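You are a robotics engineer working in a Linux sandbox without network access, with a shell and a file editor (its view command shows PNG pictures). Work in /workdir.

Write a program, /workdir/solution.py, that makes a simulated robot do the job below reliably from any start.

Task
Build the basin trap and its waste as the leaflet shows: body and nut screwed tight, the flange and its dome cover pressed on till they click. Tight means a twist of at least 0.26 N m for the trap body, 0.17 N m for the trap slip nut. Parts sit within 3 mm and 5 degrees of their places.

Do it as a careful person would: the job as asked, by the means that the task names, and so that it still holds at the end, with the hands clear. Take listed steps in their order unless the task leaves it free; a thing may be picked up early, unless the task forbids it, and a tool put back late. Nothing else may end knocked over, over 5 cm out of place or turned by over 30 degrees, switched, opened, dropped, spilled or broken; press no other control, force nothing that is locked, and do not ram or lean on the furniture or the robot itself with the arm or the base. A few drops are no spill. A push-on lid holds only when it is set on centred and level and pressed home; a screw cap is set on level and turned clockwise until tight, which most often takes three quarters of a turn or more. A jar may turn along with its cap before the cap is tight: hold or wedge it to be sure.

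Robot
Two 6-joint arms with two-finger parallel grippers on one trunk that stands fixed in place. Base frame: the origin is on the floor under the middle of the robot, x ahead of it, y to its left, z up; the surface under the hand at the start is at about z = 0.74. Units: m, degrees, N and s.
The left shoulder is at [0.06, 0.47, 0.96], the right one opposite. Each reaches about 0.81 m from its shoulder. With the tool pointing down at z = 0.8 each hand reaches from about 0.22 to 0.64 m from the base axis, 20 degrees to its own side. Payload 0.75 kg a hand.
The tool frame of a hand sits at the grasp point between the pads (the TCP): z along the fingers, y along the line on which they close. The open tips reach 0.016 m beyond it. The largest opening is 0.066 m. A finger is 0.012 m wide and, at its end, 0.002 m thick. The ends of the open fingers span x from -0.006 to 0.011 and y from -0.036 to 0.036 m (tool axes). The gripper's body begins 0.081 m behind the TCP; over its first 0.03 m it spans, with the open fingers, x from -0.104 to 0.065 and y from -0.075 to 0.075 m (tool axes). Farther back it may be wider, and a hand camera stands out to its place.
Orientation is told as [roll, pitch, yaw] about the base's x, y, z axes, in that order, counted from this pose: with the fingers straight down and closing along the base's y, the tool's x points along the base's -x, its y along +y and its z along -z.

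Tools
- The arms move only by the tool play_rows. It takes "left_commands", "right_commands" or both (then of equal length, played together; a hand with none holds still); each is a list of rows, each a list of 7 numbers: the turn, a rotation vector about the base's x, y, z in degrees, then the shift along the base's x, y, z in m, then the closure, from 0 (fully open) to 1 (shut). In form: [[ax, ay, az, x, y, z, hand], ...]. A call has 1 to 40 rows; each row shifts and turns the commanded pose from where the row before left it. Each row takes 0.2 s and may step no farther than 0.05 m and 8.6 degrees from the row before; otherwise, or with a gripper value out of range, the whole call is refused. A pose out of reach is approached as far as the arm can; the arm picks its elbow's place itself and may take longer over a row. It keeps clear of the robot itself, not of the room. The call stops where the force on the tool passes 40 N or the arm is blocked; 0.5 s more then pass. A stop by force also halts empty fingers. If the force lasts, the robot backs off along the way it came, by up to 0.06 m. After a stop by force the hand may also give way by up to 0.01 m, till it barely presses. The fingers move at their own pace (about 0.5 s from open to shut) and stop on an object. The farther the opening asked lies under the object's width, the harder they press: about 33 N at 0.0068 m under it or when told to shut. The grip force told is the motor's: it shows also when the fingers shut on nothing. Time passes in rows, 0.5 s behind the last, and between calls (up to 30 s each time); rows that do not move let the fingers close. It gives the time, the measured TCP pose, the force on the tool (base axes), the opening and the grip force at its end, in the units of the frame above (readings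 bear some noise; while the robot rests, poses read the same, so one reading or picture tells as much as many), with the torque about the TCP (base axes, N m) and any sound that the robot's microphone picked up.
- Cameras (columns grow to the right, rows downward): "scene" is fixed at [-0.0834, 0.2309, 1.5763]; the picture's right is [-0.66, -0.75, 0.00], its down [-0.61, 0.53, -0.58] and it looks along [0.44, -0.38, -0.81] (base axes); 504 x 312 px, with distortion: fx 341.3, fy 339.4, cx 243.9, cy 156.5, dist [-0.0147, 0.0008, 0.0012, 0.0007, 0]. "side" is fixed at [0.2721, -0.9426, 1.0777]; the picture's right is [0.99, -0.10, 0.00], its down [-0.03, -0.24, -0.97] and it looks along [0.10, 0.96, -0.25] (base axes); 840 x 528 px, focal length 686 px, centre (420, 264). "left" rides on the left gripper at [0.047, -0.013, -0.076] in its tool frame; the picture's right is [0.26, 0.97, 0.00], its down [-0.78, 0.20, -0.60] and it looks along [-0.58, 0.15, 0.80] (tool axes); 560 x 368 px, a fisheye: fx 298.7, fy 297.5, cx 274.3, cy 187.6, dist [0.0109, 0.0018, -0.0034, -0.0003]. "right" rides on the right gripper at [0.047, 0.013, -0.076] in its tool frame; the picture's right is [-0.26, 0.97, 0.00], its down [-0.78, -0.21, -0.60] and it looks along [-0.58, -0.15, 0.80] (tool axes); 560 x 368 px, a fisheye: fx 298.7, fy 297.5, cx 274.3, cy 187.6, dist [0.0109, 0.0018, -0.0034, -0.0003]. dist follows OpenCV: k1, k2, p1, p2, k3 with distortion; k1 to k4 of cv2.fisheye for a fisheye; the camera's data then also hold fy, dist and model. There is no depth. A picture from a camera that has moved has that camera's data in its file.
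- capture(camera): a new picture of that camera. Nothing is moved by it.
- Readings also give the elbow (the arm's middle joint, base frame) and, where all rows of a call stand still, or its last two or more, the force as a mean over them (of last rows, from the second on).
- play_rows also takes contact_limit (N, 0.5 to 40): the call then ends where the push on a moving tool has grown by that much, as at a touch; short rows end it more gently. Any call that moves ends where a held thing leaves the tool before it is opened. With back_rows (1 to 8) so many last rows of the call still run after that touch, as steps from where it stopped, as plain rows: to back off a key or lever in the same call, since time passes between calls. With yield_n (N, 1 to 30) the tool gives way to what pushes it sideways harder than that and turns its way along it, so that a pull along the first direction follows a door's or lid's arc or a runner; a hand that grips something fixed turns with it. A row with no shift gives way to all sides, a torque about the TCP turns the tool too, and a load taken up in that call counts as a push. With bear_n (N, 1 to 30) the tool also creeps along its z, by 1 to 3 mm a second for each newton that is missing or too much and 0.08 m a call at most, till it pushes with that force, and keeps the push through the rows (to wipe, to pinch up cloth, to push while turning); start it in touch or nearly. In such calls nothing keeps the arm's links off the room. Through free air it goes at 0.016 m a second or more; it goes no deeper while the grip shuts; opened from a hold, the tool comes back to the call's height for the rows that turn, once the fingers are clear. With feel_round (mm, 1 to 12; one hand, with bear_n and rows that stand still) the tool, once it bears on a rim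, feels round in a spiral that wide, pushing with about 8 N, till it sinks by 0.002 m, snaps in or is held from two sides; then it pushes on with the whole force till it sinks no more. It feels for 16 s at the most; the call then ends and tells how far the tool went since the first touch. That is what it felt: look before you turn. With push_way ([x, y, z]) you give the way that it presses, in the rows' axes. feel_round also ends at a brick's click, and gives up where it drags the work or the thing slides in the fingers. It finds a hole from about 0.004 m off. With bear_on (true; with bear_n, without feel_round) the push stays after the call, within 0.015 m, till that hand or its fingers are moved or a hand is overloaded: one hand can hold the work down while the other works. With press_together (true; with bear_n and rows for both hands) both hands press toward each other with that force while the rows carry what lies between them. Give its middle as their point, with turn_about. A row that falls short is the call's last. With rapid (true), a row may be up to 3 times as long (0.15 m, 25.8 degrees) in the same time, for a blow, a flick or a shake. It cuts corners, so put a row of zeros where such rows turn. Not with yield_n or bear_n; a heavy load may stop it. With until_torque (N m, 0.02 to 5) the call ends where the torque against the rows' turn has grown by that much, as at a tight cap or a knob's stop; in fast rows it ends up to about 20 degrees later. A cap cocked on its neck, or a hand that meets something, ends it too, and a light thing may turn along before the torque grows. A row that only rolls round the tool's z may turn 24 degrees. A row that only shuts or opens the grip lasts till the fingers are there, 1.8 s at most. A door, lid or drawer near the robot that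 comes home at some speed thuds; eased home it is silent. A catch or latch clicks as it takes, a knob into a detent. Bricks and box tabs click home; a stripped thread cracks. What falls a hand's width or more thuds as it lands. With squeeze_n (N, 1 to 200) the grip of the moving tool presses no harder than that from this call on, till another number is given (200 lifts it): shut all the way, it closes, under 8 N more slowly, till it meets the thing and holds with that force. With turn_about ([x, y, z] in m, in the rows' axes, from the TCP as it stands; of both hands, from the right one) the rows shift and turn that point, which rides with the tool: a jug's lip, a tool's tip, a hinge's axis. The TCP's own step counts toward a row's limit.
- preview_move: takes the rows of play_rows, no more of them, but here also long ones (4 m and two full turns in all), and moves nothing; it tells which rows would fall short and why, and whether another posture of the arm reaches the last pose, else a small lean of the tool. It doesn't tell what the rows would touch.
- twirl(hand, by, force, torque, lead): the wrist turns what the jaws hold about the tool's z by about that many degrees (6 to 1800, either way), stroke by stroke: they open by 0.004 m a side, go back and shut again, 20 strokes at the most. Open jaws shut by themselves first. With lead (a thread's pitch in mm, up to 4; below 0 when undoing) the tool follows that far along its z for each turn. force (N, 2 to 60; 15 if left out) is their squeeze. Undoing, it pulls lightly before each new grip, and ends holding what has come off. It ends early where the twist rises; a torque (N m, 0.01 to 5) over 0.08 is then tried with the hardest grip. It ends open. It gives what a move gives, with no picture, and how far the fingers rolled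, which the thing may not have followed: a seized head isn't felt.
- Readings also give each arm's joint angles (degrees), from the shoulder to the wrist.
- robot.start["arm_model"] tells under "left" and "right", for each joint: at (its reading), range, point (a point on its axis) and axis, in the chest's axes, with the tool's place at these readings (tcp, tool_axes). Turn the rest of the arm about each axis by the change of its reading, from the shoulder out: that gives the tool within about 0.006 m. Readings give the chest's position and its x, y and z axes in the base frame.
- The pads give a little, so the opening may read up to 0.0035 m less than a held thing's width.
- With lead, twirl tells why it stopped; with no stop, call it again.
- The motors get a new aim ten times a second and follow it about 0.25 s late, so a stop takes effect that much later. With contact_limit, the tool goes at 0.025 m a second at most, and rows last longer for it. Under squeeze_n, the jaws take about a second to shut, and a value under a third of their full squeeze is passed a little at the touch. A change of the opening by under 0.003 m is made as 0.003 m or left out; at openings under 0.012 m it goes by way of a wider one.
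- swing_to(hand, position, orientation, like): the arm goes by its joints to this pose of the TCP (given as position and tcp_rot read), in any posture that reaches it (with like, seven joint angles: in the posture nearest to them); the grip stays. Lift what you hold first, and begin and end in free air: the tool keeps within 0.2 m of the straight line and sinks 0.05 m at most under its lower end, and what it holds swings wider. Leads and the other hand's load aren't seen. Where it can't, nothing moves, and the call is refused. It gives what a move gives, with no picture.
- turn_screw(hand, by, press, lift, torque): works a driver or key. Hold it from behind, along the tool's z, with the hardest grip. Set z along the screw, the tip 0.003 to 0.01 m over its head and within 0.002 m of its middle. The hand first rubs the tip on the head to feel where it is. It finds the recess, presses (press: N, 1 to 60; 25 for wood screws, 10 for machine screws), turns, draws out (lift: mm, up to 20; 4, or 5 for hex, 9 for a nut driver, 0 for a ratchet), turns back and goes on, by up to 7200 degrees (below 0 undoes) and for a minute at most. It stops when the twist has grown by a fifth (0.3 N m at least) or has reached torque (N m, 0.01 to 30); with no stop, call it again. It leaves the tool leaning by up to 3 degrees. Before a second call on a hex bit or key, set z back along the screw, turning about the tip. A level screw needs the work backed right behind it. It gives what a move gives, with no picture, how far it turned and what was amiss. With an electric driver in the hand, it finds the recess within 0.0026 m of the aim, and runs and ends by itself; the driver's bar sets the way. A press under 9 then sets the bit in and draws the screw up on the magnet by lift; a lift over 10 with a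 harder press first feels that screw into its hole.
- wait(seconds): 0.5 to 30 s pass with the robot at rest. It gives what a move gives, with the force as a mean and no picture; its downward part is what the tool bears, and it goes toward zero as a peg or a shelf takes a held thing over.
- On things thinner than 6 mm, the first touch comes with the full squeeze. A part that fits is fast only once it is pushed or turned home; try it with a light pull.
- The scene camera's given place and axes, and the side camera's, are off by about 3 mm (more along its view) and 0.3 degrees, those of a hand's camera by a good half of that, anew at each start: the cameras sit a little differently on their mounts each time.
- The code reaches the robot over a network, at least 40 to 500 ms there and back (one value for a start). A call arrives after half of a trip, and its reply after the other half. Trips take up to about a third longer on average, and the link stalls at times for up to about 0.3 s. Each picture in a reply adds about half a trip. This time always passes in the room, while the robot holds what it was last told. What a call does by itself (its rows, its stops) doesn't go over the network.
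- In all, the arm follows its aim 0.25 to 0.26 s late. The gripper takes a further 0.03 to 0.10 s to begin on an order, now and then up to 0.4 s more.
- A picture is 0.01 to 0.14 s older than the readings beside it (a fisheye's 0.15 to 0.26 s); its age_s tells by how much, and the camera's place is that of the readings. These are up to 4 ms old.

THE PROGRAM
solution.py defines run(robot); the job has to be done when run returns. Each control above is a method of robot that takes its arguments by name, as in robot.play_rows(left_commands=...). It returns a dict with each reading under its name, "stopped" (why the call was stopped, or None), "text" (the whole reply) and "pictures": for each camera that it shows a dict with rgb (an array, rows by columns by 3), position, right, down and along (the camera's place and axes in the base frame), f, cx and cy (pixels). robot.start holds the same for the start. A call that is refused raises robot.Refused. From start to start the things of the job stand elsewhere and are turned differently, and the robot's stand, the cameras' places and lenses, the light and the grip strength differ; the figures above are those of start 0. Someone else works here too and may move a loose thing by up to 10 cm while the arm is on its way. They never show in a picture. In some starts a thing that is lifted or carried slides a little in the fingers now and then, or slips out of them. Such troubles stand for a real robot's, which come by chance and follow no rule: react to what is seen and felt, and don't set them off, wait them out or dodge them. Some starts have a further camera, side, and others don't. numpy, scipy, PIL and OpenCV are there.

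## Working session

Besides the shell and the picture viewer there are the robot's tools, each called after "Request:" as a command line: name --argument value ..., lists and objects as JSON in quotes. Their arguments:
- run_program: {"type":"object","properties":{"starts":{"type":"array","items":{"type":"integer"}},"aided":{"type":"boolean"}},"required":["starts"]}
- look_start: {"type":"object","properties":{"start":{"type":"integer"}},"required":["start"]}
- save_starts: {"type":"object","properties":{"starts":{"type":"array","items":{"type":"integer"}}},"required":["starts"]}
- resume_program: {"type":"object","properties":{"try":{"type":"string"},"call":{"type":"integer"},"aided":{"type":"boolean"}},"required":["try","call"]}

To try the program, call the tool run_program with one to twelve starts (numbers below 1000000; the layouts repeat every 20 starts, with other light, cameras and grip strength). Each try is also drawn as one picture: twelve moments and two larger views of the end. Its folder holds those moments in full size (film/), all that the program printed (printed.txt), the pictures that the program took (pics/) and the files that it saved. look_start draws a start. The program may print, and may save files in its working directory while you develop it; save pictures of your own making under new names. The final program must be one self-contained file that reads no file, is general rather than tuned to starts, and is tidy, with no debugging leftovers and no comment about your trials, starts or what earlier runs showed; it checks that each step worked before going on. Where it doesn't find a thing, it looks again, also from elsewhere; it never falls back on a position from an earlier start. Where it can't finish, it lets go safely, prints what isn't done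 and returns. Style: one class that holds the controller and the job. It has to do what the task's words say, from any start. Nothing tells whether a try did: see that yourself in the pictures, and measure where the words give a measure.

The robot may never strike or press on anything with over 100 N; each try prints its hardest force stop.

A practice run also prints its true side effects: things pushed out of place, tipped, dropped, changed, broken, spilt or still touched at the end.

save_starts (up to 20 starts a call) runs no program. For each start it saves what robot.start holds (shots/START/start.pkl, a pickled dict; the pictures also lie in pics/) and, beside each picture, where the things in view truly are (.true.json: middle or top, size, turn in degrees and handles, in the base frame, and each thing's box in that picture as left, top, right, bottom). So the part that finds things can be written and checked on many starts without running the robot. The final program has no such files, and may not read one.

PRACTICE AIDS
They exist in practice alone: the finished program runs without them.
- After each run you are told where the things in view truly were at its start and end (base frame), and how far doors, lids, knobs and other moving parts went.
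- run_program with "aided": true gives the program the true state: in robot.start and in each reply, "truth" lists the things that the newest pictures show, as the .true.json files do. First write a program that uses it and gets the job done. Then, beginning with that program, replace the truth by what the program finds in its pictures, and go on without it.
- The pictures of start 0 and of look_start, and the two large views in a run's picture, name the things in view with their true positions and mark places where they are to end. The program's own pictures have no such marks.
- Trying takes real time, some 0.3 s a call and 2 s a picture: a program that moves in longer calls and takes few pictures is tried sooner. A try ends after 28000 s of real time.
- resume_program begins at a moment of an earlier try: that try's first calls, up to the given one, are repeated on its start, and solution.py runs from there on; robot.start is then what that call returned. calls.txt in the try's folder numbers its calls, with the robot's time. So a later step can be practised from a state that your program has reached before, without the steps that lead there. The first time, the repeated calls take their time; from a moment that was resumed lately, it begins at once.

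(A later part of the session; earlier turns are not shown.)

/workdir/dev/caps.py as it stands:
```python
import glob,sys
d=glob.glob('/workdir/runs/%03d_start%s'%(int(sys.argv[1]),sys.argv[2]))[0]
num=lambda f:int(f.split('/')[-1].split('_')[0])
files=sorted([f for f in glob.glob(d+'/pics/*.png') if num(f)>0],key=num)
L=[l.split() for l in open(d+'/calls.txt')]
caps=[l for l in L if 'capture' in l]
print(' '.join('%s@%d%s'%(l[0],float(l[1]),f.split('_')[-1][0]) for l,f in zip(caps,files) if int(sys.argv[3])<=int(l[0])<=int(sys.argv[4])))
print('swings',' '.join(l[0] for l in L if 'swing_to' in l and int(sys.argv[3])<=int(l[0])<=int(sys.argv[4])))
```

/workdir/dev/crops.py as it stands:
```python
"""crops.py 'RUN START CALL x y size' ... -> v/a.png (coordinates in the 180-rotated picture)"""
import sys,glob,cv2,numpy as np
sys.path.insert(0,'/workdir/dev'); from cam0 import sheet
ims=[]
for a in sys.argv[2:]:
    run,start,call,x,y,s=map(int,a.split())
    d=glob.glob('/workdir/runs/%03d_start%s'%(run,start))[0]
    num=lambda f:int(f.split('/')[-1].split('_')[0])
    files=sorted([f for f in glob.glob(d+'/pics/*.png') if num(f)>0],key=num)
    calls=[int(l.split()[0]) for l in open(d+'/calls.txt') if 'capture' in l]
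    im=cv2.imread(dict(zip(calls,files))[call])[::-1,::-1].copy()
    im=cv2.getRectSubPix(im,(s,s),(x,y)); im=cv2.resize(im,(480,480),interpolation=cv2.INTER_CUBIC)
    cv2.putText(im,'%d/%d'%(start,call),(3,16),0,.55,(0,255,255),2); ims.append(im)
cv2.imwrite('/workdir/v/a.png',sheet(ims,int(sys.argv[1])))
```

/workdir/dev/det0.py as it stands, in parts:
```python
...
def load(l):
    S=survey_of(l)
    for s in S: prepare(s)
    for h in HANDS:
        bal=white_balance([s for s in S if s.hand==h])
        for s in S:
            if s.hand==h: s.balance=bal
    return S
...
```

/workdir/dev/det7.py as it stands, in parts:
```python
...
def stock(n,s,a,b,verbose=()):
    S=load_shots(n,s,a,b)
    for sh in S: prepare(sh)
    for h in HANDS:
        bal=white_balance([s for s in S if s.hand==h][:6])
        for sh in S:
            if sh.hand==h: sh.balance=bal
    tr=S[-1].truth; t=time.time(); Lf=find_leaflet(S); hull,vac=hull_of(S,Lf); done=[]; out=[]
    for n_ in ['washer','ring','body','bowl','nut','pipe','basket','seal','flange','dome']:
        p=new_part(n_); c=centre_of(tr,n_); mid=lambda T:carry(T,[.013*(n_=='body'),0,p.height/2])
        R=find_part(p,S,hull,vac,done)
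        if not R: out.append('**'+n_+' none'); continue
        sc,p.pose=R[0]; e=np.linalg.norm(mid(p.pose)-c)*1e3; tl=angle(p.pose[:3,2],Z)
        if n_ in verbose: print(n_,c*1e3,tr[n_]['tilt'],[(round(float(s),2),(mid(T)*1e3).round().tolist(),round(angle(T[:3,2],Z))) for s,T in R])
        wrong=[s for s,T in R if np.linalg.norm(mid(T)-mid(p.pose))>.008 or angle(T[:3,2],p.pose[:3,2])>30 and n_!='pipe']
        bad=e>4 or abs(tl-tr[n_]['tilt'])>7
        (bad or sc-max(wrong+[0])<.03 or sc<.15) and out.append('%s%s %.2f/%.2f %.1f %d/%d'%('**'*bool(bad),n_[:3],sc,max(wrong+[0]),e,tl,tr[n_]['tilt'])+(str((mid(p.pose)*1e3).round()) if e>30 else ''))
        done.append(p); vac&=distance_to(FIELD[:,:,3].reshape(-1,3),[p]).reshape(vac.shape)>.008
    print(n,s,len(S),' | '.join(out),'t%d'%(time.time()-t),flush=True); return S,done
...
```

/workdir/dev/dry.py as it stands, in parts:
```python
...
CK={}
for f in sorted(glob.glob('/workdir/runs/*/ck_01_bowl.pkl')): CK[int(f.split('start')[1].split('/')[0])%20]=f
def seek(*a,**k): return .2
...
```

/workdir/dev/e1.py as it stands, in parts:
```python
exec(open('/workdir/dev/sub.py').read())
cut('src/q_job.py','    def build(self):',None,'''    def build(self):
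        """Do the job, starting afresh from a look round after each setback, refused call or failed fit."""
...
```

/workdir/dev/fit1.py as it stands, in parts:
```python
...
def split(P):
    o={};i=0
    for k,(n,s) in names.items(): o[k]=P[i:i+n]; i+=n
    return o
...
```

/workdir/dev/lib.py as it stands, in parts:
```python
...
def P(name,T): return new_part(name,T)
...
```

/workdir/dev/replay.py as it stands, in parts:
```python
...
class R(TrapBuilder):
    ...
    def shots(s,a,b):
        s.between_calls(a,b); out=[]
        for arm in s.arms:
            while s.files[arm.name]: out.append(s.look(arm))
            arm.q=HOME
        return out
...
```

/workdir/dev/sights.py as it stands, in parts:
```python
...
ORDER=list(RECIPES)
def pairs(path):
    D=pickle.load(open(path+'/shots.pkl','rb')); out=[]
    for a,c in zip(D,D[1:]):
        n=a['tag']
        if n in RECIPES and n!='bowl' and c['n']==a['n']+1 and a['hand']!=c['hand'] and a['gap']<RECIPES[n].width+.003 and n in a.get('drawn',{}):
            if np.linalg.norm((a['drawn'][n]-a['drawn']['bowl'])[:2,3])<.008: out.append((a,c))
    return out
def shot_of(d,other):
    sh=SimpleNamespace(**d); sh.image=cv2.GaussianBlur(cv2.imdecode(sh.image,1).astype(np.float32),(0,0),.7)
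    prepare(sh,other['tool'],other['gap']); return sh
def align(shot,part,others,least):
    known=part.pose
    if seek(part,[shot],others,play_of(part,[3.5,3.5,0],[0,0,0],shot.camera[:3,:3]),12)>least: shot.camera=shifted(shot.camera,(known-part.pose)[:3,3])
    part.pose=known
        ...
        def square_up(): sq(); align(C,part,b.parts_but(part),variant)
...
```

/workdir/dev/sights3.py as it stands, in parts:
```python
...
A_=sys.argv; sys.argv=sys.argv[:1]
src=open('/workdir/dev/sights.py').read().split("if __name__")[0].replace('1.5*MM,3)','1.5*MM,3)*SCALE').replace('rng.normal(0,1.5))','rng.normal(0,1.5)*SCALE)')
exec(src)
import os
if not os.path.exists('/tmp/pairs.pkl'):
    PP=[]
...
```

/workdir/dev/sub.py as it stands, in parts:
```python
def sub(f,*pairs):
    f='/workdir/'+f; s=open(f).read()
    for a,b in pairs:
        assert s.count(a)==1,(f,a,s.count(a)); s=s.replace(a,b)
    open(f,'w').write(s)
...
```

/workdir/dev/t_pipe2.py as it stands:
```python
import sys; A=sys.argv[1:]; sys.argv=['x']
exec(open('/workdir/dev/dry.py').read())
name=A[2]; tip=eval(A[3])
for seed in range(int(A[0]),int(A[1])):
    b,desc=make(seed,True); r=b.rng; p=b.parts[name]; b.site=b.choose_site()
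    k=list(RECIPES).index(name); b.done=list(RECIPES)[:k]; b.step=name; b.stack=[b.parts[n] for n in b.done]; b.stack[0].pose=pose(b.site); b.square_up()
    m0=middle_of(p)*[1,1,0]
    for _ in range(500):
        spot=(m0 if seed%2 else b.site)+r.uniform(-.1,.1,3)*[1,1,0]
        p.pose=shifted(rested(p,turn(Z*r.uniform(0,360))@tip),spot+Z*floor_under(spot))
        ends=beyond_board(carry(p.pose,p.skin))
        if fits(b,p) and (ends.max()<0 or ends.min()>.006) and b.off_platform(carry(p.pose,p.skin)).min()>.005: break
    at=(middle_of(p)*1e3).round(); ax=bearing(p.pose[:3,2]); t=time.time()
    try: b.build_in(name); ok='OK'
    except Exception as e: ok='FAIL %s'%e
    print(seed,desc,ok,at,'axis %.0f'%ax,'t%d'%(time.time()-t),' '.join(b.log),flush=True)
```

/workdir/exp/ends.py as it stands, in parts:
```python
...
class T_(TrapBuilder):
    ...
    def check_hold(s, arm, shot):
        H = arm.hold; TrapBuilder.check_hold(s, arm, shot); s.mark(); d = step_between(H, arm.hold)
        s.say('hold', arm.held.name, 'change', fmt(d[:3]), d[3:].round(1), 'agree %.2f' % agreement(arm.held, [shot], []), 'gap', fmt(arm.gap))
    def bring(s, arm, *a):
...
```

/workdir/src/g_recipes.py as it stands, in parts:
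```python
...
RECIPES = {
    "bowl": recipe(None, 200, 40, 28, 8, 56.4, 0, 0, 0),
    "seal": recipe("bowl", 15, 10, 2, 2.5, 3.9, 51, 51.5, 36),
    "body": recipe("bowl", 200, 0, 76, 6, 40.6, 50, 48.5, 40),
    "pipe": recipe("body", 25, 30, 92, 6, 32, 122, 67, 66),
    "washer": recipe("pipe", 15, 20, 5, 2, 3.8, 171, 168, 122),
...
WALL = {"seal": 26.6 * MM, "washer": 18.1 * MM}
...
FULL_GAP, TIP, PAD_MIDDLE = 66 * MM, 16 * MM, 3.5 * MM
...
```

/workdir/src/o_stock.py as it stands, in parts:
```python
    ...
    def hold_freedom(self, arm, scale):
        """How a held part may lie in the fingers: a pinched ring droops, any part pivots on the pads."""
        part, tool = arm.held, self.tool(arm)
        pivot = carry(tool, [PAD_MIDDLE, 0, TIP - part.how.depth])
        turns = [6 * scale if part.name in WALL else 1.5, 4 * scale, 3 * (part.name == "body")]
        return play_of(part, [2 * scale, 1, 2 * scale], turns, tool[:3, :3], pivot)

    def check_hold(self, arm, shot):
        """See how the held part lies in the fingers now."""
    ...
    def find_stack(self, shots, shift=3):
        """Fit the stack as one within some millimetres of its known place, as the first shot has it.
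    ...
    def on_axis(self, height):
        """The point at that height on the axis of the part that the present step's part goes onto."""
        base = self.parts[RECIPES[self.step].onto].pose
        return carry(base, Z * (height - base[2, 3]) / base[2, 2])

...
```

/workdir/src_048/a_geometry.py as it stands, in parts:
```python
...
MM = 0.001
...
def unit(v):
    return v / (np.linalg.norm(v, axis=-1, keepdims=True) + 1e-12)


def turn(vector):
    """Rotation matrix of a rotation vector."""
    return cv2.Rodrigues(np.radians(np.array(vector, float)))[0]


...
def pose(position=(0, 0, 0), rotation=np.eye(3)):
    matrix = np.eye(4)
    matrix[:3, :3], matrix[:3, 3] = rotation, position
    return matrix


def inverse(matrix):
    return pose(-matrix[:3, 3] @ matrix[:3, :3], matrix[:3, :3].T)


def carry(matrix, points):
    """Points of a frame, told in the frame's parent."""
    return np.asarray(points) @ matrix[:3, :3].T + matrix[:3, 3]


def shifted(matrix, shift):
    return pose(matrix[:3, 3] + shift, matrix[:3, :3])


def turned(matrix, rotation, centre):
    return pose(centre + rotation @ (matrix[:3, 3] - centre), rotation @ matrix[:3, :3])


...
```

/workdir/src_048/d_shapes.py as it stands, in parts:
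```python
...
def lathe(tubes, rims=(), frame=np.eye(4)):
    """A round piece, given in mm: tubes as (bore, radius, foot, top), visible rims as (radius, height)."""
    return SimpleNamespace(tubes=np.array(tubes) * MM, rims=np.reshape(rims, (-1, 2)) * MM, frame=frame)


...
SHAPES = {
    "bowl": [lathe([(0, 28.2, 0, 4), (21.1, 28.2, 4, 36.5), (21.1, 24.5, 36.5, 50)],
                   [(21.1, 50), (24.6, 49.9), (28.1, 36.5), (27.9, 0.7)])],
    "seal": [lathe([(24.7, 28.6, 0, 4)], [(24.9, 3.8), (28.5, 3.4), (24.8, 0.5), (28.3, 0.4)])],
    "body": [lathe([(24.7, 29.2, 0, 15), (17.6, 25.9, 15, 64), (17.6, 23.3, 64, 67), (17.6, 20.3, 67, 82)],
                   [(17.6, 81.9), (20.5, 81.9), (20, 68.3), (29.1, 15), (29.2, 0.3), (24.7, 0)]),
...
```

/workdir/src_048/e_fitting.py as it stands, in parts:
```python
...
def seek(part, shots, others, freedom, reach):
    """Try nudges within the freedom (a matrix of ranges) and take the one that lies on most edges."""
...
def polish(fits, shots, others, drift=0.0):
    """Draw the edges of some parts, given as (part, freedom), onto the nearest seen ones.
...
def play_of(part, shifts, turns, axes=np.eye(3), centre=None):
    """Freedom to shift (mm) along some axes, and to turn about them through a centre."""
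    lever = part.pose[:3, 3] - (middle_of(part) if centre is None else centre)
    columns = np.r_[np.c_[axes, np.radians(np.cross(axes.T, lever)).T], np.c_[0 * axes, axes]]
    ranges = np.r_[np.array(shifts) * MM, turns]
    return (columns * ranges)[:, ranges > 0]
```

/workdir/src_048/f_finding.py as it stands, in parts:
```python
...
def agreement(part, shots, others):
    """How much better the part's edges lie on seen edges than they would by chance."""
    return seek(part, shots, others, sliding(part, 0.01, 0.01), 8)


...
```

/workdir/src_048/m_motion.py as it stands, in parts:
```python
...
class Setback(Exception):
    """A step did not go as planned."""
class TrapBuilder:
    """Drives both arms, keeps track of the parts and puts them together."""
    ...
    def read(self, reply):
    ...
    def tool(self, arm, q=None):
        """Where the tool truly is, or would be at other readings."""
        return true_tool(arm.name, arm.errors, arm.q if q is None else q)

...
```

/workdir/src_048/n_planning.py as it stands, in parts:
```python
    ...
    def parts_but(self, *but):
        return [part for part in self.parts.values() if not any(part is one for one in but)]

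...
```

```bash
cd /workdir && cat > dev/sights4.py <<'EOF'
import sys
A_=sys.argv; sys.argv=sys.argv[:1]
exec(open('/workdir/dev/sights.py').read().split("def align")[0])
PP=[p for p in pickle.load(open('/tmp/pairs.pkl','rb')) if p[1]['tag'] in A_[1].split(',')]
OLDP=SHAPES['pipe']; NEWP=[lathe([(13.9,14.9,0,105),(13.9,16,1.8,103.2)],[(13.9,105),(14.9,105),(16,103.2),(13.9,0),(14.9,0),(16,1.8)])]
MIDP=[lathe([(13.9,14.9,0,105),(13.9,16,1.8,103.2)],[(13.9,105),(15.2,104.6),(13.9,0),(15.2,.4)])]
def sight(self,arm,shots,v):
    part, base = arm.held, self.parts[RECIPES[self.step].onto]
    self.check_hold(arm, shots[0]); self.square_up()
    if self.find_stack(shots) < 0.03: raise Setback()
    lean = {"pipe": 2 * ("nut" not in self.done), "basket": 1}.get(base.name, 0)
    freedom = play_of(base, [1, 1, 0.3], [lean, lean, 0], centre=base.pose[:3, 3])
    others = self.parts_but(part, base)
    seek(base, shots, [part, *others], freedom, 12)
    if v: seek(part, shots, [base, *others], self.hold_freedom(arm, v), 12)
    polish([(part, self.hold_freedom(arm, 0.5)), (base, freedom)], shots, others, MM)
    return base
def run(a,c,A,C,v,rng,scale):
    n=a['tag']; b=TrapBuilder.__new__(TrapBuilder); b.step=n; b.done=ORDER[:ORDER.index(n)]
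    b.parts={k:P(k,T) for k,T in a['drawn'].items()}; b.stack=[b.parts[k] for k in b.done]; part=b.parts[n]
    e=rng.normal(0,MM,3)*[1,1,.5]*scale; A,C=copy.copy(A),copy.copy(C); C.camera=shifted(C.camera,e)
    tw=A.tool[:3,:3]@(rng.normal(0,1,3)*[3 if n in WALL else .3,2,0]*scale)
    arm=SimpleNamespace(held=part,gap=a['gap'],hold=inverse(A.tool)@turned(part.pose,turn(tw),carry(A.tool,Z*.012))); b.tool=lambda arm:A.tool
    try: base=sight(b,arm,[A,C],v)
    except Setback: return [np.nan]*9
    return [*(part.pose[:2,3]-b.on_axis(part.pose[2,3])[:2])*1e3,part.pose[2,3]*1e3,*np.degrees(part.pose[:2,2]),*[agreement(part,[s],b.stack) for s in (A,C)],*[agreement(b.parts.get('pipe') if 'pipe' in b.done else base,[s],b.parts_but(base)) for s in (A,C)]]
V=eval(A_[2]); step=int(A_[3]); res={}
for i,(path,a,c) in enumerate(PP[::step]):
    A,C=shot_of(a,c),shot_of(c,a)
    for k,(v,shape) in enumerate(V):
        SHAPES['pipe']=globals()[shape]
        res.setdefault((a['tag'],k),[]).append([run(a,c,A,C,v,np.random.default_rng(a['n']+j),min(j,1)) for j in range(3)])
for (n,k),r in sorted(res.items()):
    r=np.array(r); d=r[:,1:]-r[:,:1]; f=lambda x:'%.2f/%.2f'%(np.nanmedian(x),np.nanpercentile(x,90))
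    print(n,V[k],len(r),'fails',np.isnan(r[...,0]).sum(),'spread xy',f(np.linalg.norm(d[...,:2],axis=-1)),'z',f(abs(d[...,2])),'tilt',f(np.linalg.norm(d[...,3:5],axis=-1)),'agree',np.nanmean(r[...,5:],(0,1)).round(3).tolist(),'low watcher',(r[...,6]<.08).mean().round(2))
EOF
(OMP_NUM_THREADS=1 timeout 570 python dev/sights4.py washer,ring "[(0,'OLDP'),(1,'OLDP'),(1,'NEWP'),(1,'MIDP')]" 2 > /tmp/p1.txt 2>&1 &); OMP_NUM_THREADS=1 timeout 560 python dev/sights4.py seal,body,pipe,nut,basket,dome "[(0,'OLDP'),(1,'OLDP')]" 4; sleep 5; cat /tmp/p1.txt /tmp/p0.txt
```

```text
basket (0, 'OLDP') 17 fails 0 spread xy 0.45/1.54 z 0.61/2.11 tilt 0.66/2.53 agree [0.133, -0.365, 0.003, 0.033] low watcher 0.84
basket (1, 'OLDP') 17 fails 0 spread xy 0.62/2.31 z 0.85/3.80 tilt 1.85/4.18 agree [0.129, -0.315, 0.003, 0.033] low watcher 0.63
body (0, 'OLDP') 20 fails 1 spread xy 0.77/2.95 z 0.09/0.29 tilt 0.12/0.33 agree [0.214, 0.183, 0.08, 0.163] low watcher 0.03
body (1, 'OLDP') 20 fails 1 spread xy 0.56/2.40 z 0.18/0.56 tilt 0.21/0.94 agree [0.212, 0.195, 0.079, 0.163] low watcher 0.02
dome (0, 'OLDP') 11 fails 0 spread xy 0.86/2.10 z 0.08/0.44 tilt 0.19/1.49 agree [0.205, 0.052, -1.0, -1.0] low watcher 0.76
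dome (1, 'OLDP') 11 fails 0 spread xy 0.76/2.07 z 0.16/0.39 tilt 0.79/1.77 agree [0.197, 0.084, -1.0, -1.0] low watcher 0.48
nut (0, 'OLDP') 16 fails 0 spread xy 0.26/1.39 z 0.06/0.23 tilt 0.28/1.11 agree [0.225, 0.123, 0.065, -0.215] low watcher 0.19
nut (1, 'OLDP') 16 fails 0 spread xy 0.23/1.34 z 0.08/0.21 tilt 0.25/0.86 agree [0.227, 0.141, 0.065, -0.213] low watcher 0.08
pipe (0, 'OLDP') 19 fails 0 spread xy 0.49/2.67 z 0.30/1.04 tilt 0.30/1.65 agree [0.142, 0.158, -0.007, 0.173] low watcher 0.11
pipe (1, 'OLDP') 19 fails 0 spread xy 0.54/2.08 z 0.25/0.84 tilt 0.25/1.29 agree [0.14, 0.177, -0.008, 0.174] low watcher 0.0
seal (0, 'OLDP') 18 fails 0 spread xy 0.14/0.70 z 0.53/1.37 tilt 0.86/1.99 agree [0.249, 0.114, 0.216, 0.148] low watcher 0.17
seal (1, 'OLDP') 18 fails 0 spread xy 0.07/0.59 z 0.30/1.21 tilt 0.61/2.05 agree [0.251, 0.123, 0.215, 0.149] low watcher 0.13
```

```bash
cd /workdir && (OMP_NUM_THREADS=1 nohup python dev/t_pipe2.py 26 27 pipe "turn(X*90)" > /tmp/p0.txt 2>&1 &); OMP_NUM_THREADS=1 timeout 575 python dev/sights4.py washer,ring "[(0,'OLDP'),(1,'OLDP'),(1,'NEWP'),(1,'MIDP')]" 4; cat /tmp/p0.txt
```

```text
ring (0, 'OLDP') 19 fails 0 spread xy 0.10/0.37 z 0.10/0.35 tilt 0.50/1.28 agree [0.21, 0.078, 0.143, 0.125] low watcher 0.49
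ring (1, 'OLDP') 19 fails 0 spread xy 0.12/0.36 z 0.11/0.40 tilt 0.57/2.07 agree [0.209, 0.092, 0.143, 0.124] low watcher 0.35
ring (1, 'NEWP') 19 fails 0 spread xy 0.20/0.59 z 0.11/0.60 tilt 0.58/1.97 agree [0.21, 0.091, 0.133, 0.119] low watcher 0.32
ring (1, 'MIDP') 19 fails 0 spread xy 0.12/0.47 z 0.14/0.53 tilt 0.57/1.75 agree [0.209, 0.091, 0.133, 0.031] low watcher 0.37
washer (0, 'OLDP') 17 fails 0 spread xy 0.55/1.88 z 0.34/0.76 tilt 1.28/2.28 agree [0.207, 0.135, 0.106, 0.141] low watcher 0.22
washer (1, 'OLDP') 17 fails 0 spread xy 0.49/1.82 z 0.27/0.58 tilt 0.56/1.66 agree [0.204, 0.176, 0.106, 0.14] low watcher 0.0
washer (1, 'NEWP') 17 fails 0 spread xy 0.36/1.55 z 0.24/0.65 tilt 0.56/1.96 agree [0.204, 0.176, 0.113, 0.131] low watcher 0.0
washer (1, 'MIDP') 17 fails 0 spread xy 0.43/1.72 z 0.35/0.79 tilt 0.53/2.64 agree [0.204, 0.174, 0.109, 0.144] low watcher 0.02
26 L8 OK [-101.  -17.   16.] axis 33 t473 pipe: set pipe 90 [  9. -95.] set pipe 0 [-112. -180.]
```

```bash
cd /workdir && python - <<'EOF'
exec(open('dev/sub.py').read())
sub('src/q_job.py',
('''        polish([(part, self.hold_freedom(arm, 0.5)), (base, freedom)], shots, others, MM)
''','''        if part.name in WALL:
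            seek(part, shots, [base, *others], self.hold_freedom(arm, 1), 12)
        polish([(part, self.hold_freedom(arm, 0.5)), (base, freedom)], shots, others, MM)
'''))
EOF
python dev/caps.py 49 232 600 760; cat runs/049_start232/printed.txt | head -20
```

```text
601@1281l 604@1295r 605@1295l 606@1296r 609@1300l 610@1300r 625@1327l 626@1327r 631@1333l 633@1336r 639@1356r 660@1395r 662@1404l 668@1429r 687@1463r 689@1469l 703@1497l 705@1501l 707@1506l 709@1512l 711@1520l 713@1523l 717@1535r 719@1539r 721@1544r 723@1551r 725@1560r 727@1564r 731@1579l 734@1590r 736@1596r 738@1603l 741@1615r
swings 635 637 666 695 701 715 729
Setback: the arm was stopped: stopped in row 7 (right hand): the held thing left the tool; the commanded pose is now the measured one
Setback: the arm was stopped: stopped in row 13 (right hand): the held thing left the tool; the commanded pose is now the measured one
Setback: the washer is not on the stack
Setback: the washer is not on the stack
Setback: the washer is not to be seen
Setback: the washer is not on the stack
Setback: the washer is not to be seen
Setback: the washer is not to be seen
Setback: the washer is not to be seen
Setback: the washer is not to be seen
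Done: bowl, seal, body (0.42 N m), pipe
Not done: washer, ring, nut, flange, basket, dome
```

```bash
cd /workdir && python dev/crops.py 4 "49 232 626 280 230 160" "49 232 631 280 230 160" "49 232 633 280 250 160" "49 232 639 280 230 160" "49 232 660 280 230 160" "49 232 662 280 250 160" "49 232 687 280 230 160" "49 232 689 280 250 160"; sed -n '640,662p;668,690p' runs/049_start232/calls.txt | cut -c1-100 | tr '\n' ';'
```

```text
640 1357.6 s play_rows;641 1360.3 s play_rows;642 1362.0 s play_rows;643 1363.8 s play_rows;644 1365.5 s play_rows;645 1367.3 s play_rows;646 1369.0 s play_rows;647 1370.8 s play_rows;648 1372.7 s play_rows;649 1374.9 s play_rows;650 1377.2 s play_rows;651 1379.8 s play_rows;652 1381.9 s play_rows;653 1384.1 s play_rows;654 1386.2 s play_rows;655 1388.4 s play_rows;656 1390.5 s play_rows;657 1391.8 s play_rows;658 1393.7 s play_rows;659 1395.2 s play_rows;660 1395.5 s capture;661 1404.2 s play_rows;662 1404.4 s capture;668 1429.3 s capture;669 1430.7 s play_rows;670 1433.4 s play_rows;671 1435.1 s play_rows;672 1436.9 s play_rows;673 1438.6 s play_rows;674 1440.4 s play_rows;675 1442.1 s play_rows;676 1443.9 s play_rows;677 1445.8 s play_rows;678 1448.0 s play_rows;679 1450.1 s play_rows;680 1452.3 s play_rows;681 1454.4 s play_rows;682 1456.6 s play_rows;683 1458.8 s play_rows;684 1459.9 s play_rows;685 1461.6 s play_rows;686 1462.8 s play_rows;687 1463.0 s capture;688 1468.9 s play_rows;689 1469.1 s capture;690 1471.2 s play_rows;
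```

View /workdir/v/a.png

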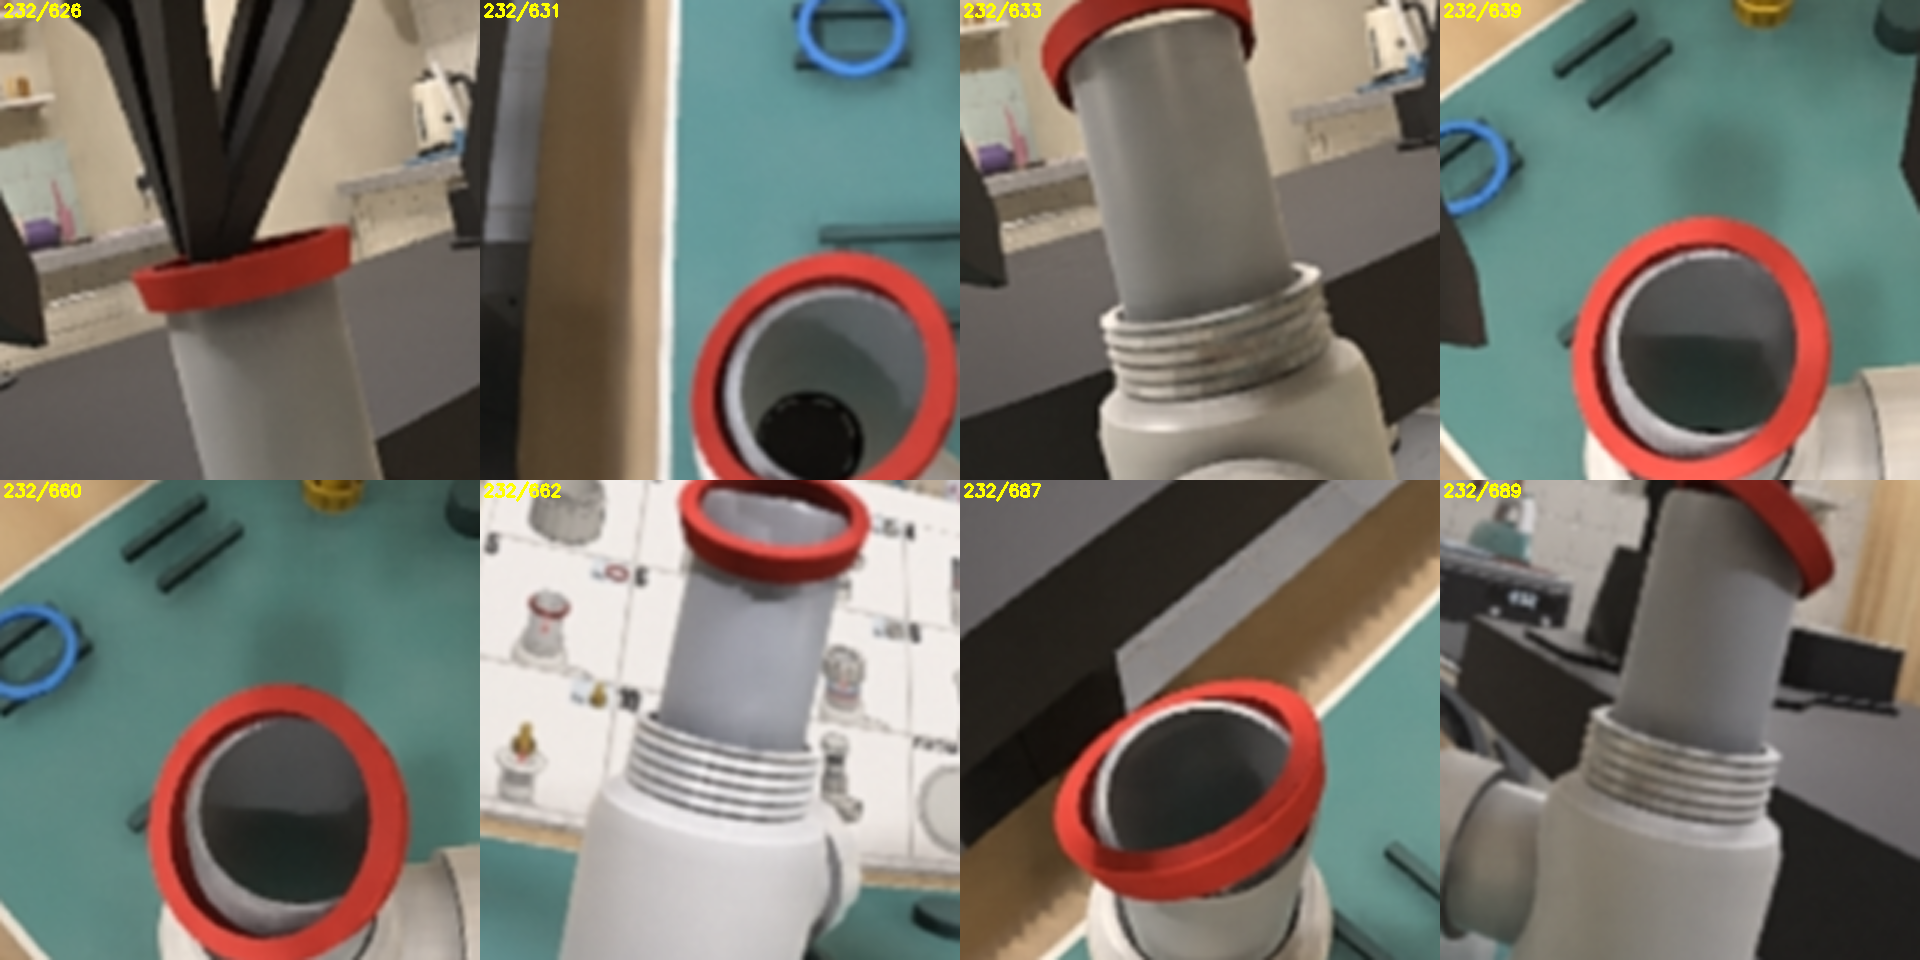

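```bash
cd /workdir && for n in seal washer; do echo == $n; for f in runs/04[0-6]_*/printed.txt; do t=$(grep "inspect $n" $f | sed -E 's/.*at \[[^,]*, [^,]*, ([^]]*)\] tilt ([0-9.]*) \(([0-9.-]*), (.).*true mid.*tilt ([0-9]*) z.*/\1\/\2(\5)\4/' | tr '\n' ' '); [ -n "$t" ] && echo -n "$(echo $f | sed -E 's/.*start([0-9]*).*/\1/'): $t| "; done; echo; done; python dev/caps.py 49 221 140 200; python dev/crops.py 4 "49 221 154 280 240 200" "49 221 156 280 240 200"
```

```text
== seal
43: 47.1/1.4(1)T 38.1/4.3(0)T 36.6/1.3(0)T | 46: 47.5/1.3(1)T 37.9/4.2(0)T 37.5/3.5(0)T | 48: 47.5/3.1(2)T 38.8/1.4(0)T 36.9/1.3(0)T | 49: 46.5/2.9(4)T 37.0/1.4(0)T | 52: 48.1/3.1(15)T 37.8/3.3(0)T 36.9/1.5(0)T | 55: 47.6/1.3(0)T 38.3/4.4(0)T 36.5/0.8(0)T | 61: 48.1/3.9(3)T 36.6/0.5(0)T | 64: 41.9/2.5(19)T 43.9/4.8(15)T 36.8/1.6(0)T | 68: 46.5/1.8(1)T 37.0/3.8(0)T 36.4/0.8(0)T | 70: 46.6/0.7(0)T 38.2/1.6(0)T 38.3/4.9(0)T | 71: 46.5/0.7(3)T 36.8/2.7(0)T | 73: 47.5/2.5(2)T 37.6/3.0(0)T 38.2/4.8(0)T | 76: 46.5/1.4(2)T 37.8/3.3(0)T 37.8/3.3(0)T | 77: 47.1/3.4(4)T 38.3/4.1(0)T 37.2/2.6(0)T | 78: 46.7/1.2(1)T 36.7/1.6(0)T | 79: 47.1/1.4(2)T 37.6/3.6(0)T 38.3/4.3(0)T | 100: 48.4/1.4(1)T 37.0/0.9(0)T | 104: 46.9/3.3(9)T 36.7/1.2(0)T | 105: 46.5/0.8(1)T 37.4/1.0(0)T | 106: 46.8/1.2(0)T 37.7/4.3(0)T 37.3/3.4(0)T | 112: 48.3/2.5(3)T 37.6/1.2(0)T 37.3/2.2(0)T | 114: 46.9/2.0(1)T 36.4/1.4(0)T | 117: 46.3/0.6(1)T 36.3/1.1(0)T | 
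== washer
43: 121.9/1.0(0)T | 46: 122.5/2.0(0)T | 48: 161.9/5.4(7)T 122.2/0.4(0)T | 49: 122.7/2.0(0)T | 52: 122.4/1.5(0)T | 55: 168.4/5.6(17)T 127.5/3.5(0)F 122.1/0.2(0)T | 61: 122.3/0.1(0)T | 64: 122.4/0.6(0)T | 68: 158.9/1.9(6)T 122.3/1.0(0)T | 70: 122.5/0.9(0)T | 71: 122.9/2.0(0)T | 73: 160.7/4.9(27)T 122.5/0.7(0)T | 77: 122.8/1.4(0)T | 78: 122.3/0.3(0)T | 79: 122.7/2.2(0)T | 100: 122.4/0.9(0)T | 104: 122.7/3.8(0)T | 105: 122.3/0.3(0)T | 106: 161.5/6.1(13)T 122.3/0.4(0)T | 112: 122.3/0.6(0)T | 114: 122.3/0.1(0)T | 117: 122.4/0.8(0)T | 
154@356l 156@363r 170@394l 172@400l 174@406l 176@412l 178@420l 180@424l 184@435r 186@439r 188@444r 190@451r 192@457r 194@460r 198@475r 200@480r
swings 162 168 182 196
```

View /workdir/v/a.png

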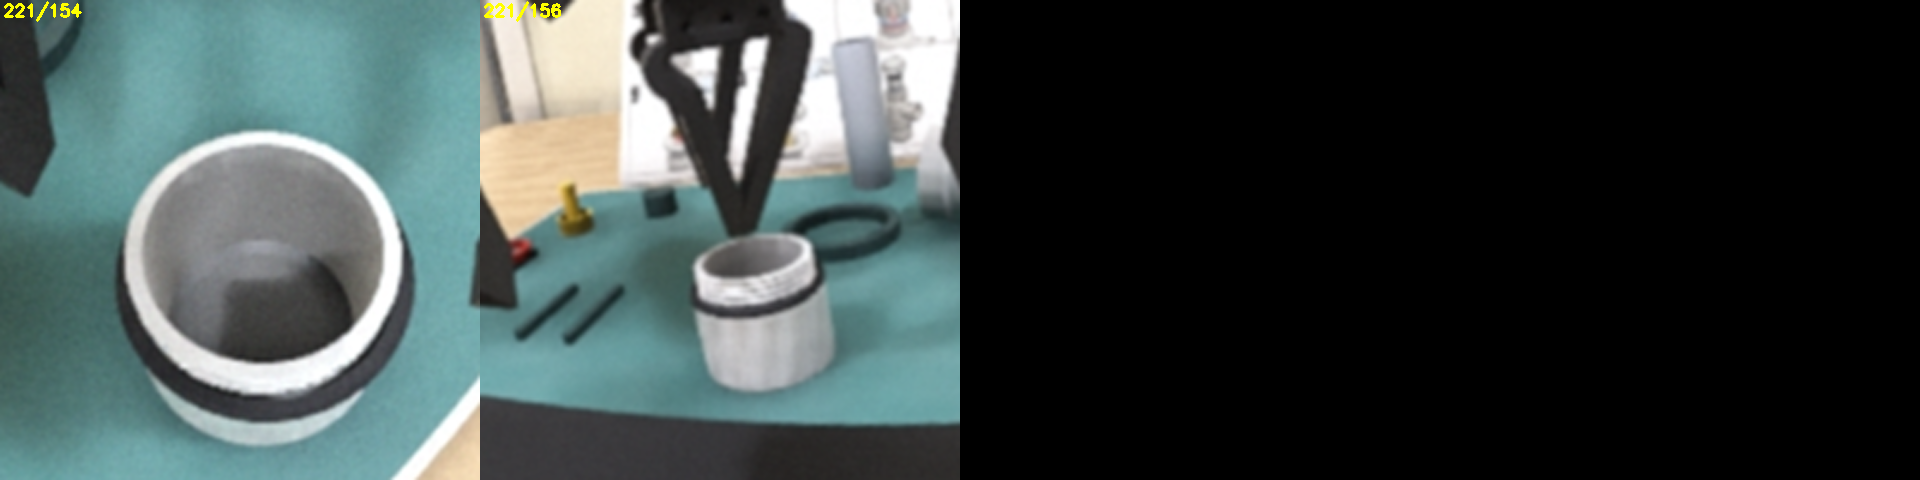

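```bash
cd /workdir && cat > dev/t_wash.py <<'EOF'
import sys
sys.argv=['x','washer','[]','1']
exec(open('/workdir/dev/sights4.py').read().split("V=eval")[0])
import re
last={}
for path,a,c in PP: last[path]=(a,c)
for path,(a,c) in last.items():
    A,C=shot_of(a,c),shot_of(c,a); r=run(a,c,A,C,1,np.random.default_rng(0),0)
    tip=carry(a['tool'],[PAD_MIDDLE,0,TIP]); g=unit((tip-a['drawn']['washer'][:3,3])*[1,1,0])[:2]; t=np.array(r[3:5]); n=np.array([-g[1],g[0]])
    txt=open(glob.glob('/workdir/runs/*'+path.lstrip('/'))[0]+'/printed.txt').read()
    out=re.findall(r'inspect washer at \[.*?, ([\d.]+)\] tilt.*true mid.*tilt (\d+)',txt)[:1]
    low=re.findall(r'lowered.*',txt[:txt.find('inspect washer')])[-1]
    print(path,'z %.1f'%r[2],'grip side %.1f far %.1f'%(r[2]-16*np.radians(t@g),r[2]+16*np.radians(t@g)),'cross tilt %.1f'%(t@n),'off %.1f %.1f'%(np.array(r[:2])@g,np.array(r[:2])@n),'tip %.1f'%(tip[2]*1e3),'agree %.2f'%r[6],out,low[:50])
EOF
OMP_NUM_THREADS=1 python dev/t_wash.py
```

```text
041_start43 z 168.9 grip side 168.8 far 169.0 cross tilt -1.5 off 1.7 -0.8 tip 172.3 agree 0.12 [('121.9', '0')] lowered: left [-1.0, 0.0, 0.9] in 4 push 9.0 F [-1
041_start46 z 165.7 grip side 167.2 far 164.3 cross tilt 4.2 off 0.1 0.6 tip 171.8 agree 0.18 [('122.5', '0')] lowered: left [-0.2, -0.7, -3.1] in 0 push 0 F [-0
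041_start48 z 166.6 grip side 167.8 far 165.3 cross tilt 2.0 off 0.0 0.6 tip 171.9 agree 0.19 [('161.9', '7')] lowered: left [-0.0, -0.8, -0.7] in 0 push 0 F [1.
041_start49 z 168.0 grip side 168.4 far 167.5 cross tilt -1.8 off 0.2 0.1 tip 171.2 agree 0.21 [('122.7', '0')] lowered: left [-0.1, 0.6, 1.4] in 4 push 9.0 F [-0
041_start52 z 168.9 grip side 168.7 far 169.0 cross tilt -3.1 off 0.8 0.3 tip 171.5 agree 0.16 [('122.4', '0')] lowered: left [-0.1, -0.0, 1.5] in 4 push 9.0 F [2
041_start55 z 168.0 grip side 168.3 far 167.8 cross tilt 2.1 off 0.6 0.2 tip 170.9 agree 0.16 [('168.4', '17')] lowered: left [0.4, 0.1, 3.0] in 4 push 9.0 F [2.2
041_start61 z 167.7 grip side 168.1 far 167.2 cross tilt -0.4 off -1.0 -0.7 tip 171.6 agree 0.20 [('122.3', '0')] lowered: left [-0.3, -0.1, 0.2] in 1 push 0.0 F [-
041_start64 z 168.3 grip side 169.0 far 167.6 cross tilt -0.7 off 1.2 -0.1 tip 172.6 agree 0.23 [('122.4', '0')] lowered: left [0.4, 0.3, 0.5] in 0 push 0 F [-2.3,
042_start68 z 167.2 grip side 167.4 far 167.0 cross tilt -1.5 off 2.4 -0.8 tip 171.4 agree 0.15 [('158.9', '6')] lowered: left [-0.1, 1.0, -0.4] in 0 push 0 F [0.7
042_start70 z 168.1 grip side 168.4 far 167.7 cross tilt -1.4 off 0.5 -0.1 tip 171.5 agree 0.17 [('122.5', '0')] lowered: left [-0.3, 0.2, 0.4] in 0 push 0 F [-0.1
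042_start71 z 167.2 grip side 167.2 far 167.3 cross tilt 1.6 off -0.1 -0.1 tip 172.5 agree 0.13 [('122.9', '0')] lowered: left [-0.8, -0.2, 0.5] in 1 push 0.0 F [-
042_start73 z 170.2 grip side 171.2 far 169.3 cross tilt -0.5 off 0.2 -0.1 tip 171.7 agree 0.15 [('160.7', '27')] lowered: left [-0.6, 0.1, 1.6] in 4 push 9.0 F [-2
042_start77 z 169.8 grip side 170.2 far 169.3 cross tilt -3.6 off -0.3 0.1 tip 173.3 agree 0.13 [('122.8', '0')] lowered: left [0.5, -0.0, 0.2] in 1 push 0.0 F [4.
042_start78 z 168.4 grip side 167.3 far 169.4 cross tilt -3.1 off -0.3 0.9 tip 171.1 agree 0.12 [('122.3', '0')] lowered: left [-0.5, -1.0, 0.3] in 1 push 0.0 F [0
042_start79 z 167.7 grip side 167.9 far 167.6 cross tilt -1.2 off -0.7 0.1 tip 171.2 agree 0.14 [('122.7', '0')] lowered: left [0.7, 0.2, -0.4] in 1 push 0.0 F [2.
46_start100 z 166.9 grip side 167.3 far 166.4 cross tilt -1.6 off -0.5 -1.3 tip 171.2 agree 0.24 [('122.4', '0')] lowered: left [0.1, 0.3, -0.6] in 1 push 0.0 F [0.
46_start104 z 168.4 grip side 169.5 far 167.3 cross tilt 0.6 off -0.2 0.6 tip 172.0 agree 0.14 [('122.7', '0')] lowered: left [0.3, -1.1, 0.5] in 1 push 0.0 F [3.
46_start105 z 170.1 grip side 170.9 far 169.2 cross tilt 0.9 off 0.5 -0.6 tip 170.7 agree 0.18 [('122.3', '0')] lowered: left [0.7, -0.4, 1.3] in 5 push 9.0 F [4.
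46_start106 z 168.1 grip side 168.7 far 167.6 cross tilt -0.3 off -2.0 1.7 tip 171.3 agree 0.12 [('161.5', '13')] lowered: left [0.5, -0.6, -0.6] in 1 push 0.0 F [3
46_start112 z 168.7 grip side 169.4 far 168.0 cross tilt -0.7 off 1.3 0.1 tip 171.6 agree 0.20 [('122.3', '0')] lowered: left [0.2, -1.0, 0.3] in 1 push 0.0 F [0.
46_start114 z 169.7 grip side 169.8 far 169.6 cross tilt -0.4 off 1.3 0.7 tip 172.6 agree 0.16 [('122.3', '0')] lowered: left [-0.3, 1.9, 1.6] in 5 push 9.0 F [-4
46_start117 z 167.7 grip side 168.3 far 167.1 cross tilt -0.3 off 0.4 0.5 tip 171.6 agree 0.21 [('122.4', '0')] lowered: left [0.0, 0.5, -0.2] in 1 push 0.0 F [-1
```

```bash
cd /workdir && for r in 042_start73 046_start105 042_start71; do echo == $r; awk '/=== STEP washer/{p=1} p{print} /inspect washer/{if(p)exit}' runs/$r/printed.txt | cut -c1-170; done; echo; for f in runs/04[0-6]_*/printed.txt; do awk '/=== STEP washer/{p=1} p&&/settled/{printf "%s%s ", $6,$8; exit}' $f; done
```

```text
== 042_start73
[567 1099s] === STEP washer
[570 1115s] plan washer 24 places -> ('left', 'slant 10', 'lean 10', 'cost 4', [28.0, 27.0, 113.0, 2.0, 30.0, -4.0]) cpu 0.9
[573 1121s] refit washer at [-9.5, 225.5, 7.1] tilt 0.0 moved [0.4, -0.0, -0.1] (0.207, True)  | true mid [-10.0, 225.0, 10.0] tilt 0 z [7.0, 14.0]
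[576 1127s] refit washer at [-9.9, 225.6, 7.3] tilt 0.0 moved [-0.3, 0.1, 0.2] (0.241, True)  | true mid [-10.0, 225.0, 10.0] tilt 0 z [7.0, 14.0]
[581 1136s]   settled [-0.6, -0.3, -2.2] in 4
[583 1139s] closed gap 3.9
[585 1141s] hold washer change [0.4, 0.4, 1.7] [1.5 3.  0. ] agree 0.18 gap 3.9
[586 1148s] brought to [-113.3, -80.1, 168.0] q [63. 34. 61. -1. 73.  2.]
[590 1158s] hold washer change [-0.5, -0.3, -0.0] [ 1.2 -5.   0. ] agree 0.20 gap 3.8
[590 1158s] sight: off axis [2.7, -0.0] z 188.9 tilt [-2.1  4.7] base tilt [-0.1  0.3] stack moved [0.1, 0.3] agree 0.20
[594 1163s] hold washer change [-0.2, 0.1, 0.4] [-0.6 -0.5 -0. ] agree 0.19 gap 3.8
[594 1163s] sight: off axis [-1.5, -0.8] z 172.4 tilt [-0.3  0.3] base tilt [0.5 0.6] stack moved [0.1, -0.0] agree 0.20
[599 1173s]   dipped in 2 off [-0.5, -0.2, -1.3] F [0.1, 1.0, 1.5]
[603 1181s]   lowered: left [-0.6, 0.1, 1.6] in 4 push 9.0 F [-2.6, 5.6, 3.8]
[605 1181s] hold washer change [0.8, -0.5, 0.0] [ 3.   4.4 -0. ] agree 0.19 gap 3.8
[605 1181s] sight: off axis [-0.5, 0.4] z 169.7 tilt [ 3.7 -1.5] base tilt [-0.3  0.2] stack moved [-0.1, -0.0] agree 0.20
[612 1192s] inspect washer at [-113.3, -81.5, 160.7] tilt 4.9 (0.101, True) stack moved [0.4, -0.1] agree 0.21  | true mid [-114.0, -82.0, 169.0] tilt 27 z [155.0, 183.0]
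== 046_start105
[606 1335s] === STEP washer
[609 1351s] plan washer 24 places -> ('left', 'slant 0', 'lean 0', 'cost 4', [28.0, 24.0, 117.0, 1.0, 38.0, -0.0]) cpu 1.2
[612 1358s] refit washer at [-9.4, 225.4, 7.1] tilt 0.0 moved [0.4, -0.1, -0.1] (0.202, True)  | true mid [-10.0, 225.0, 10.0] tilt 0 z [7.0, 14.0]
[615 1363s] refit washer at [-9.7, 225.5, 7.2] tilt 0.0 moved [-0.3, 0.1, 0.1] (0.225, True)  | true mid [-10.0, 225.0, 10.0] tilt 0 z [7.0, 14.0]
[620 1373s]   settled [0.2, -0.3, 1.4] in 4
[622 1376s] closed gap 4.0
[624 1378s] hold washer change [-0.1, -0.0, -0.5] [-1.3 -1.2  0. ] agree 0.18 gap 4.0
[625 1380s] DROP washer at [-8.9, 224.3, 83.9] tilt 2.0
[627 1384s] SETBACK dropped on purpose ['carry_on', 'build_in', 'build_in', 'mount', 'bring', 'bring', 'travel']
Setback: dropped on purpose
checkpoint work4 call 627
[662 1478s] doubts [] found 10
[662 1478s] stock  washer at [-9.2, 223.9, 7.3] tilt 0.0 mid [-9.2, 223.9, 10.8] worth 0.24  | true mid [-9.0, 223.0, 10.0] tilt 0 z [7.0, 14.0]
checkpoint 09_washer call 662
[662 1478s] === STEP washer
[662 1478s] plan washer 24 places -> ('left', 'slant 0', 'lean 0', 'cost 4', [23.0, 25.0, 116.0, 1.0, 39.0, -6.0]) cpu 0.8
[665 1493s] refit washer at [-9.1, 224.0, 7.1] tilt 0.0 moved [0.1, 0.1, -0.1] (0.209, True)  | true mid [-9.0, 223.0, 10.0] tilt 0 z [7.0, 14.0]
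[668 1499s] refit washer at [-9.0, 224.1, 7.2] tilt 0.0 moved [0.1, 0.1, 0.1] (0.242, True)  | true mid [-9.0, 223.0, 10.0] tilt 0 z [7.0, 14.0]
[670 1503s]   settled [-0.2, -0.1, -1.1] in 1
[672 1506s] closed gap 4.0
[674 1508s] hold washer change [-0.6, 0.3, 0.2] [ 1.1 -2.   0. ] agree 0.21 gap 4.0
[675 1515s] brought to [-109.0, -83.1, 168.0] q [62. 36. 56.  0. 89.  4.]
[679 1525s] hold washer change [-0.4, 0.2, -0.2] [-2.4  0.3 -0. ] agree 0.21 gap 3.8
[679 1525s] sight: off axis [0.1, -1.3] z 187.4 tilt [-2.6 -1.4] base tilt [ 1.  -0.4] stack moved [0.1, 0.6] agree 0.19
[683 1531s] hold washer change [0.1, 0.0, -0.0] [ 0.2  0.6 -0. ] agree 0.22 gap 3.8
[683 1531s] sight: off axis [1.7, -0.5] z 177.2 tilt [-0.2 -0.8] base tilt [-0.1  0.6] stack moved [-0.0, -0.0] agree 0.19
[689 1544s]   dipped in 4 off [-0.2, -0.1, -0.3] F [-1.5, 2.7, -0.1]
[694 1554s]   lowered: left [0.7, -0.4, 1.3] in 5 push 9.0 F [4.1, -6.1, 11.9]
[696 1554s] hold washer change [0.1, 0.2, -0.7] [-0.  -1.8  0. ] agree 0.22 gap 3.8
[696 1554s] sight: off axis [0.5, -0.4] z 169.7 tilt [-1.6  0.5] base tilt [0.5 0.4] stack moved [-0.3, 0.0] agree 0.19
[703 1565s] inspect washer at [-108.9, -81.9, 122.3] tilt 0.3 (0.2, True) stack moved [-0.0, -0.8] agree 0.21  | true mid [-110.0, -83.0, 125.0] tilt 0 z [122.0, 129.0]
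== 042_start71
[459 878s] === STEP washer
[462 894s] plan washer 24 places -> ('left', 'slant 10', 'lean 10', 'cost 5', [34.0, 30.0, 107.0, 3.0, 32.0, 4.0]) cpu 0.9
[465 900s] refit washer at [-9.6, 225.4, 7.1] tilt 0.0 moved [0.1, -0.3, -0.1] (0.187, True)  | true mid [-10.0, 225.0, 10.0] tilt 0 z [7.0, 14.0]
[467 904s] refit washer at [-9.6, 225.5, 7.2] tilt 0.0 moved [-0.0, 0.1, 0.1] (0.201, True)  | true mid [-10.0, 225.0, 10.0] tilt 0 z [7.0, 14.0]
[470 909s]   settled [-0.3, -0.5, 0.7] in 2
[472 912s] closed gap 3.9
[474 914s] hold washer change [-0.1, -0.5, -0.7] [1.7 2.  0. ] agree 0.15 gap 3.9
[475 920s] brought to [-108.9, -40.2, 168.0] q [63. 37. 55.  2. 75.  3.]
[479 929s] hold washer change [-0.4, 0.2, 0.2] [-2.5 -3.1 -0. ] agree 0.17 gap 3.9
[479 929s] sight: off axis [1.1, -0.3] z 185.3 tilt [-3.8  1.6] base tilt [-0.1  0.2] stack moved [0.2, -0.3] agree 0.16
[482 932s] hold washer change [-0.2, 0.1, 0.1] [ 0.5 -0.4  0. ] agree 0.16 gap 3.9
[482 932s] sight: off axis [0.3, 0.3] z 177.2 tilt [0.3 1.1] base tilt [0.2 0.3] stack moved [0.2, -0.7] agree 0.16
[487 940s]   dipped in 4 off [-0.5, -0.4, -1.9] F [-1.8, 3.8, -1.3]
[488 942s]   lowered: left [-0.8, -0.2, 0.5] in 1 push 0.0 F [-1.2, 1.7, -0.1]
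[490 942s] hold washer change [-0.1, 0.3, 0.7] [-1.1  0.3  0. ] agree 0.16 gap 3.9
[490 942s] sight: off axis [0.1, -0.1] z 167.8 tilt [-0.1 -0.6] base tilt [-0.2 -0.6] stack moved [-0.2, 0.6] agree 0.16
[497 950s] inspect washer at [-109.2, -41.0, 122.9] tilt 2.0 (0.177, True) stack moved [-0.0, 0.6] agree 0.17  | true mid [-109.0, -42.0, 125.0] tilt 0 z [122.0, 129.0]

0.3]2 0.7]2 0.6]4 0.3]4 -0.5]3 -0.3]4 0.5]4 0.4]1 0.2]5 0.1]1 0.7]2 -2.2]4 0.2]3 0.1]2 0.2]4 0.1]3 -0.2]1 1.4]4 -0.1]2 0.2]5 -0.5]4 0.2]2 
```

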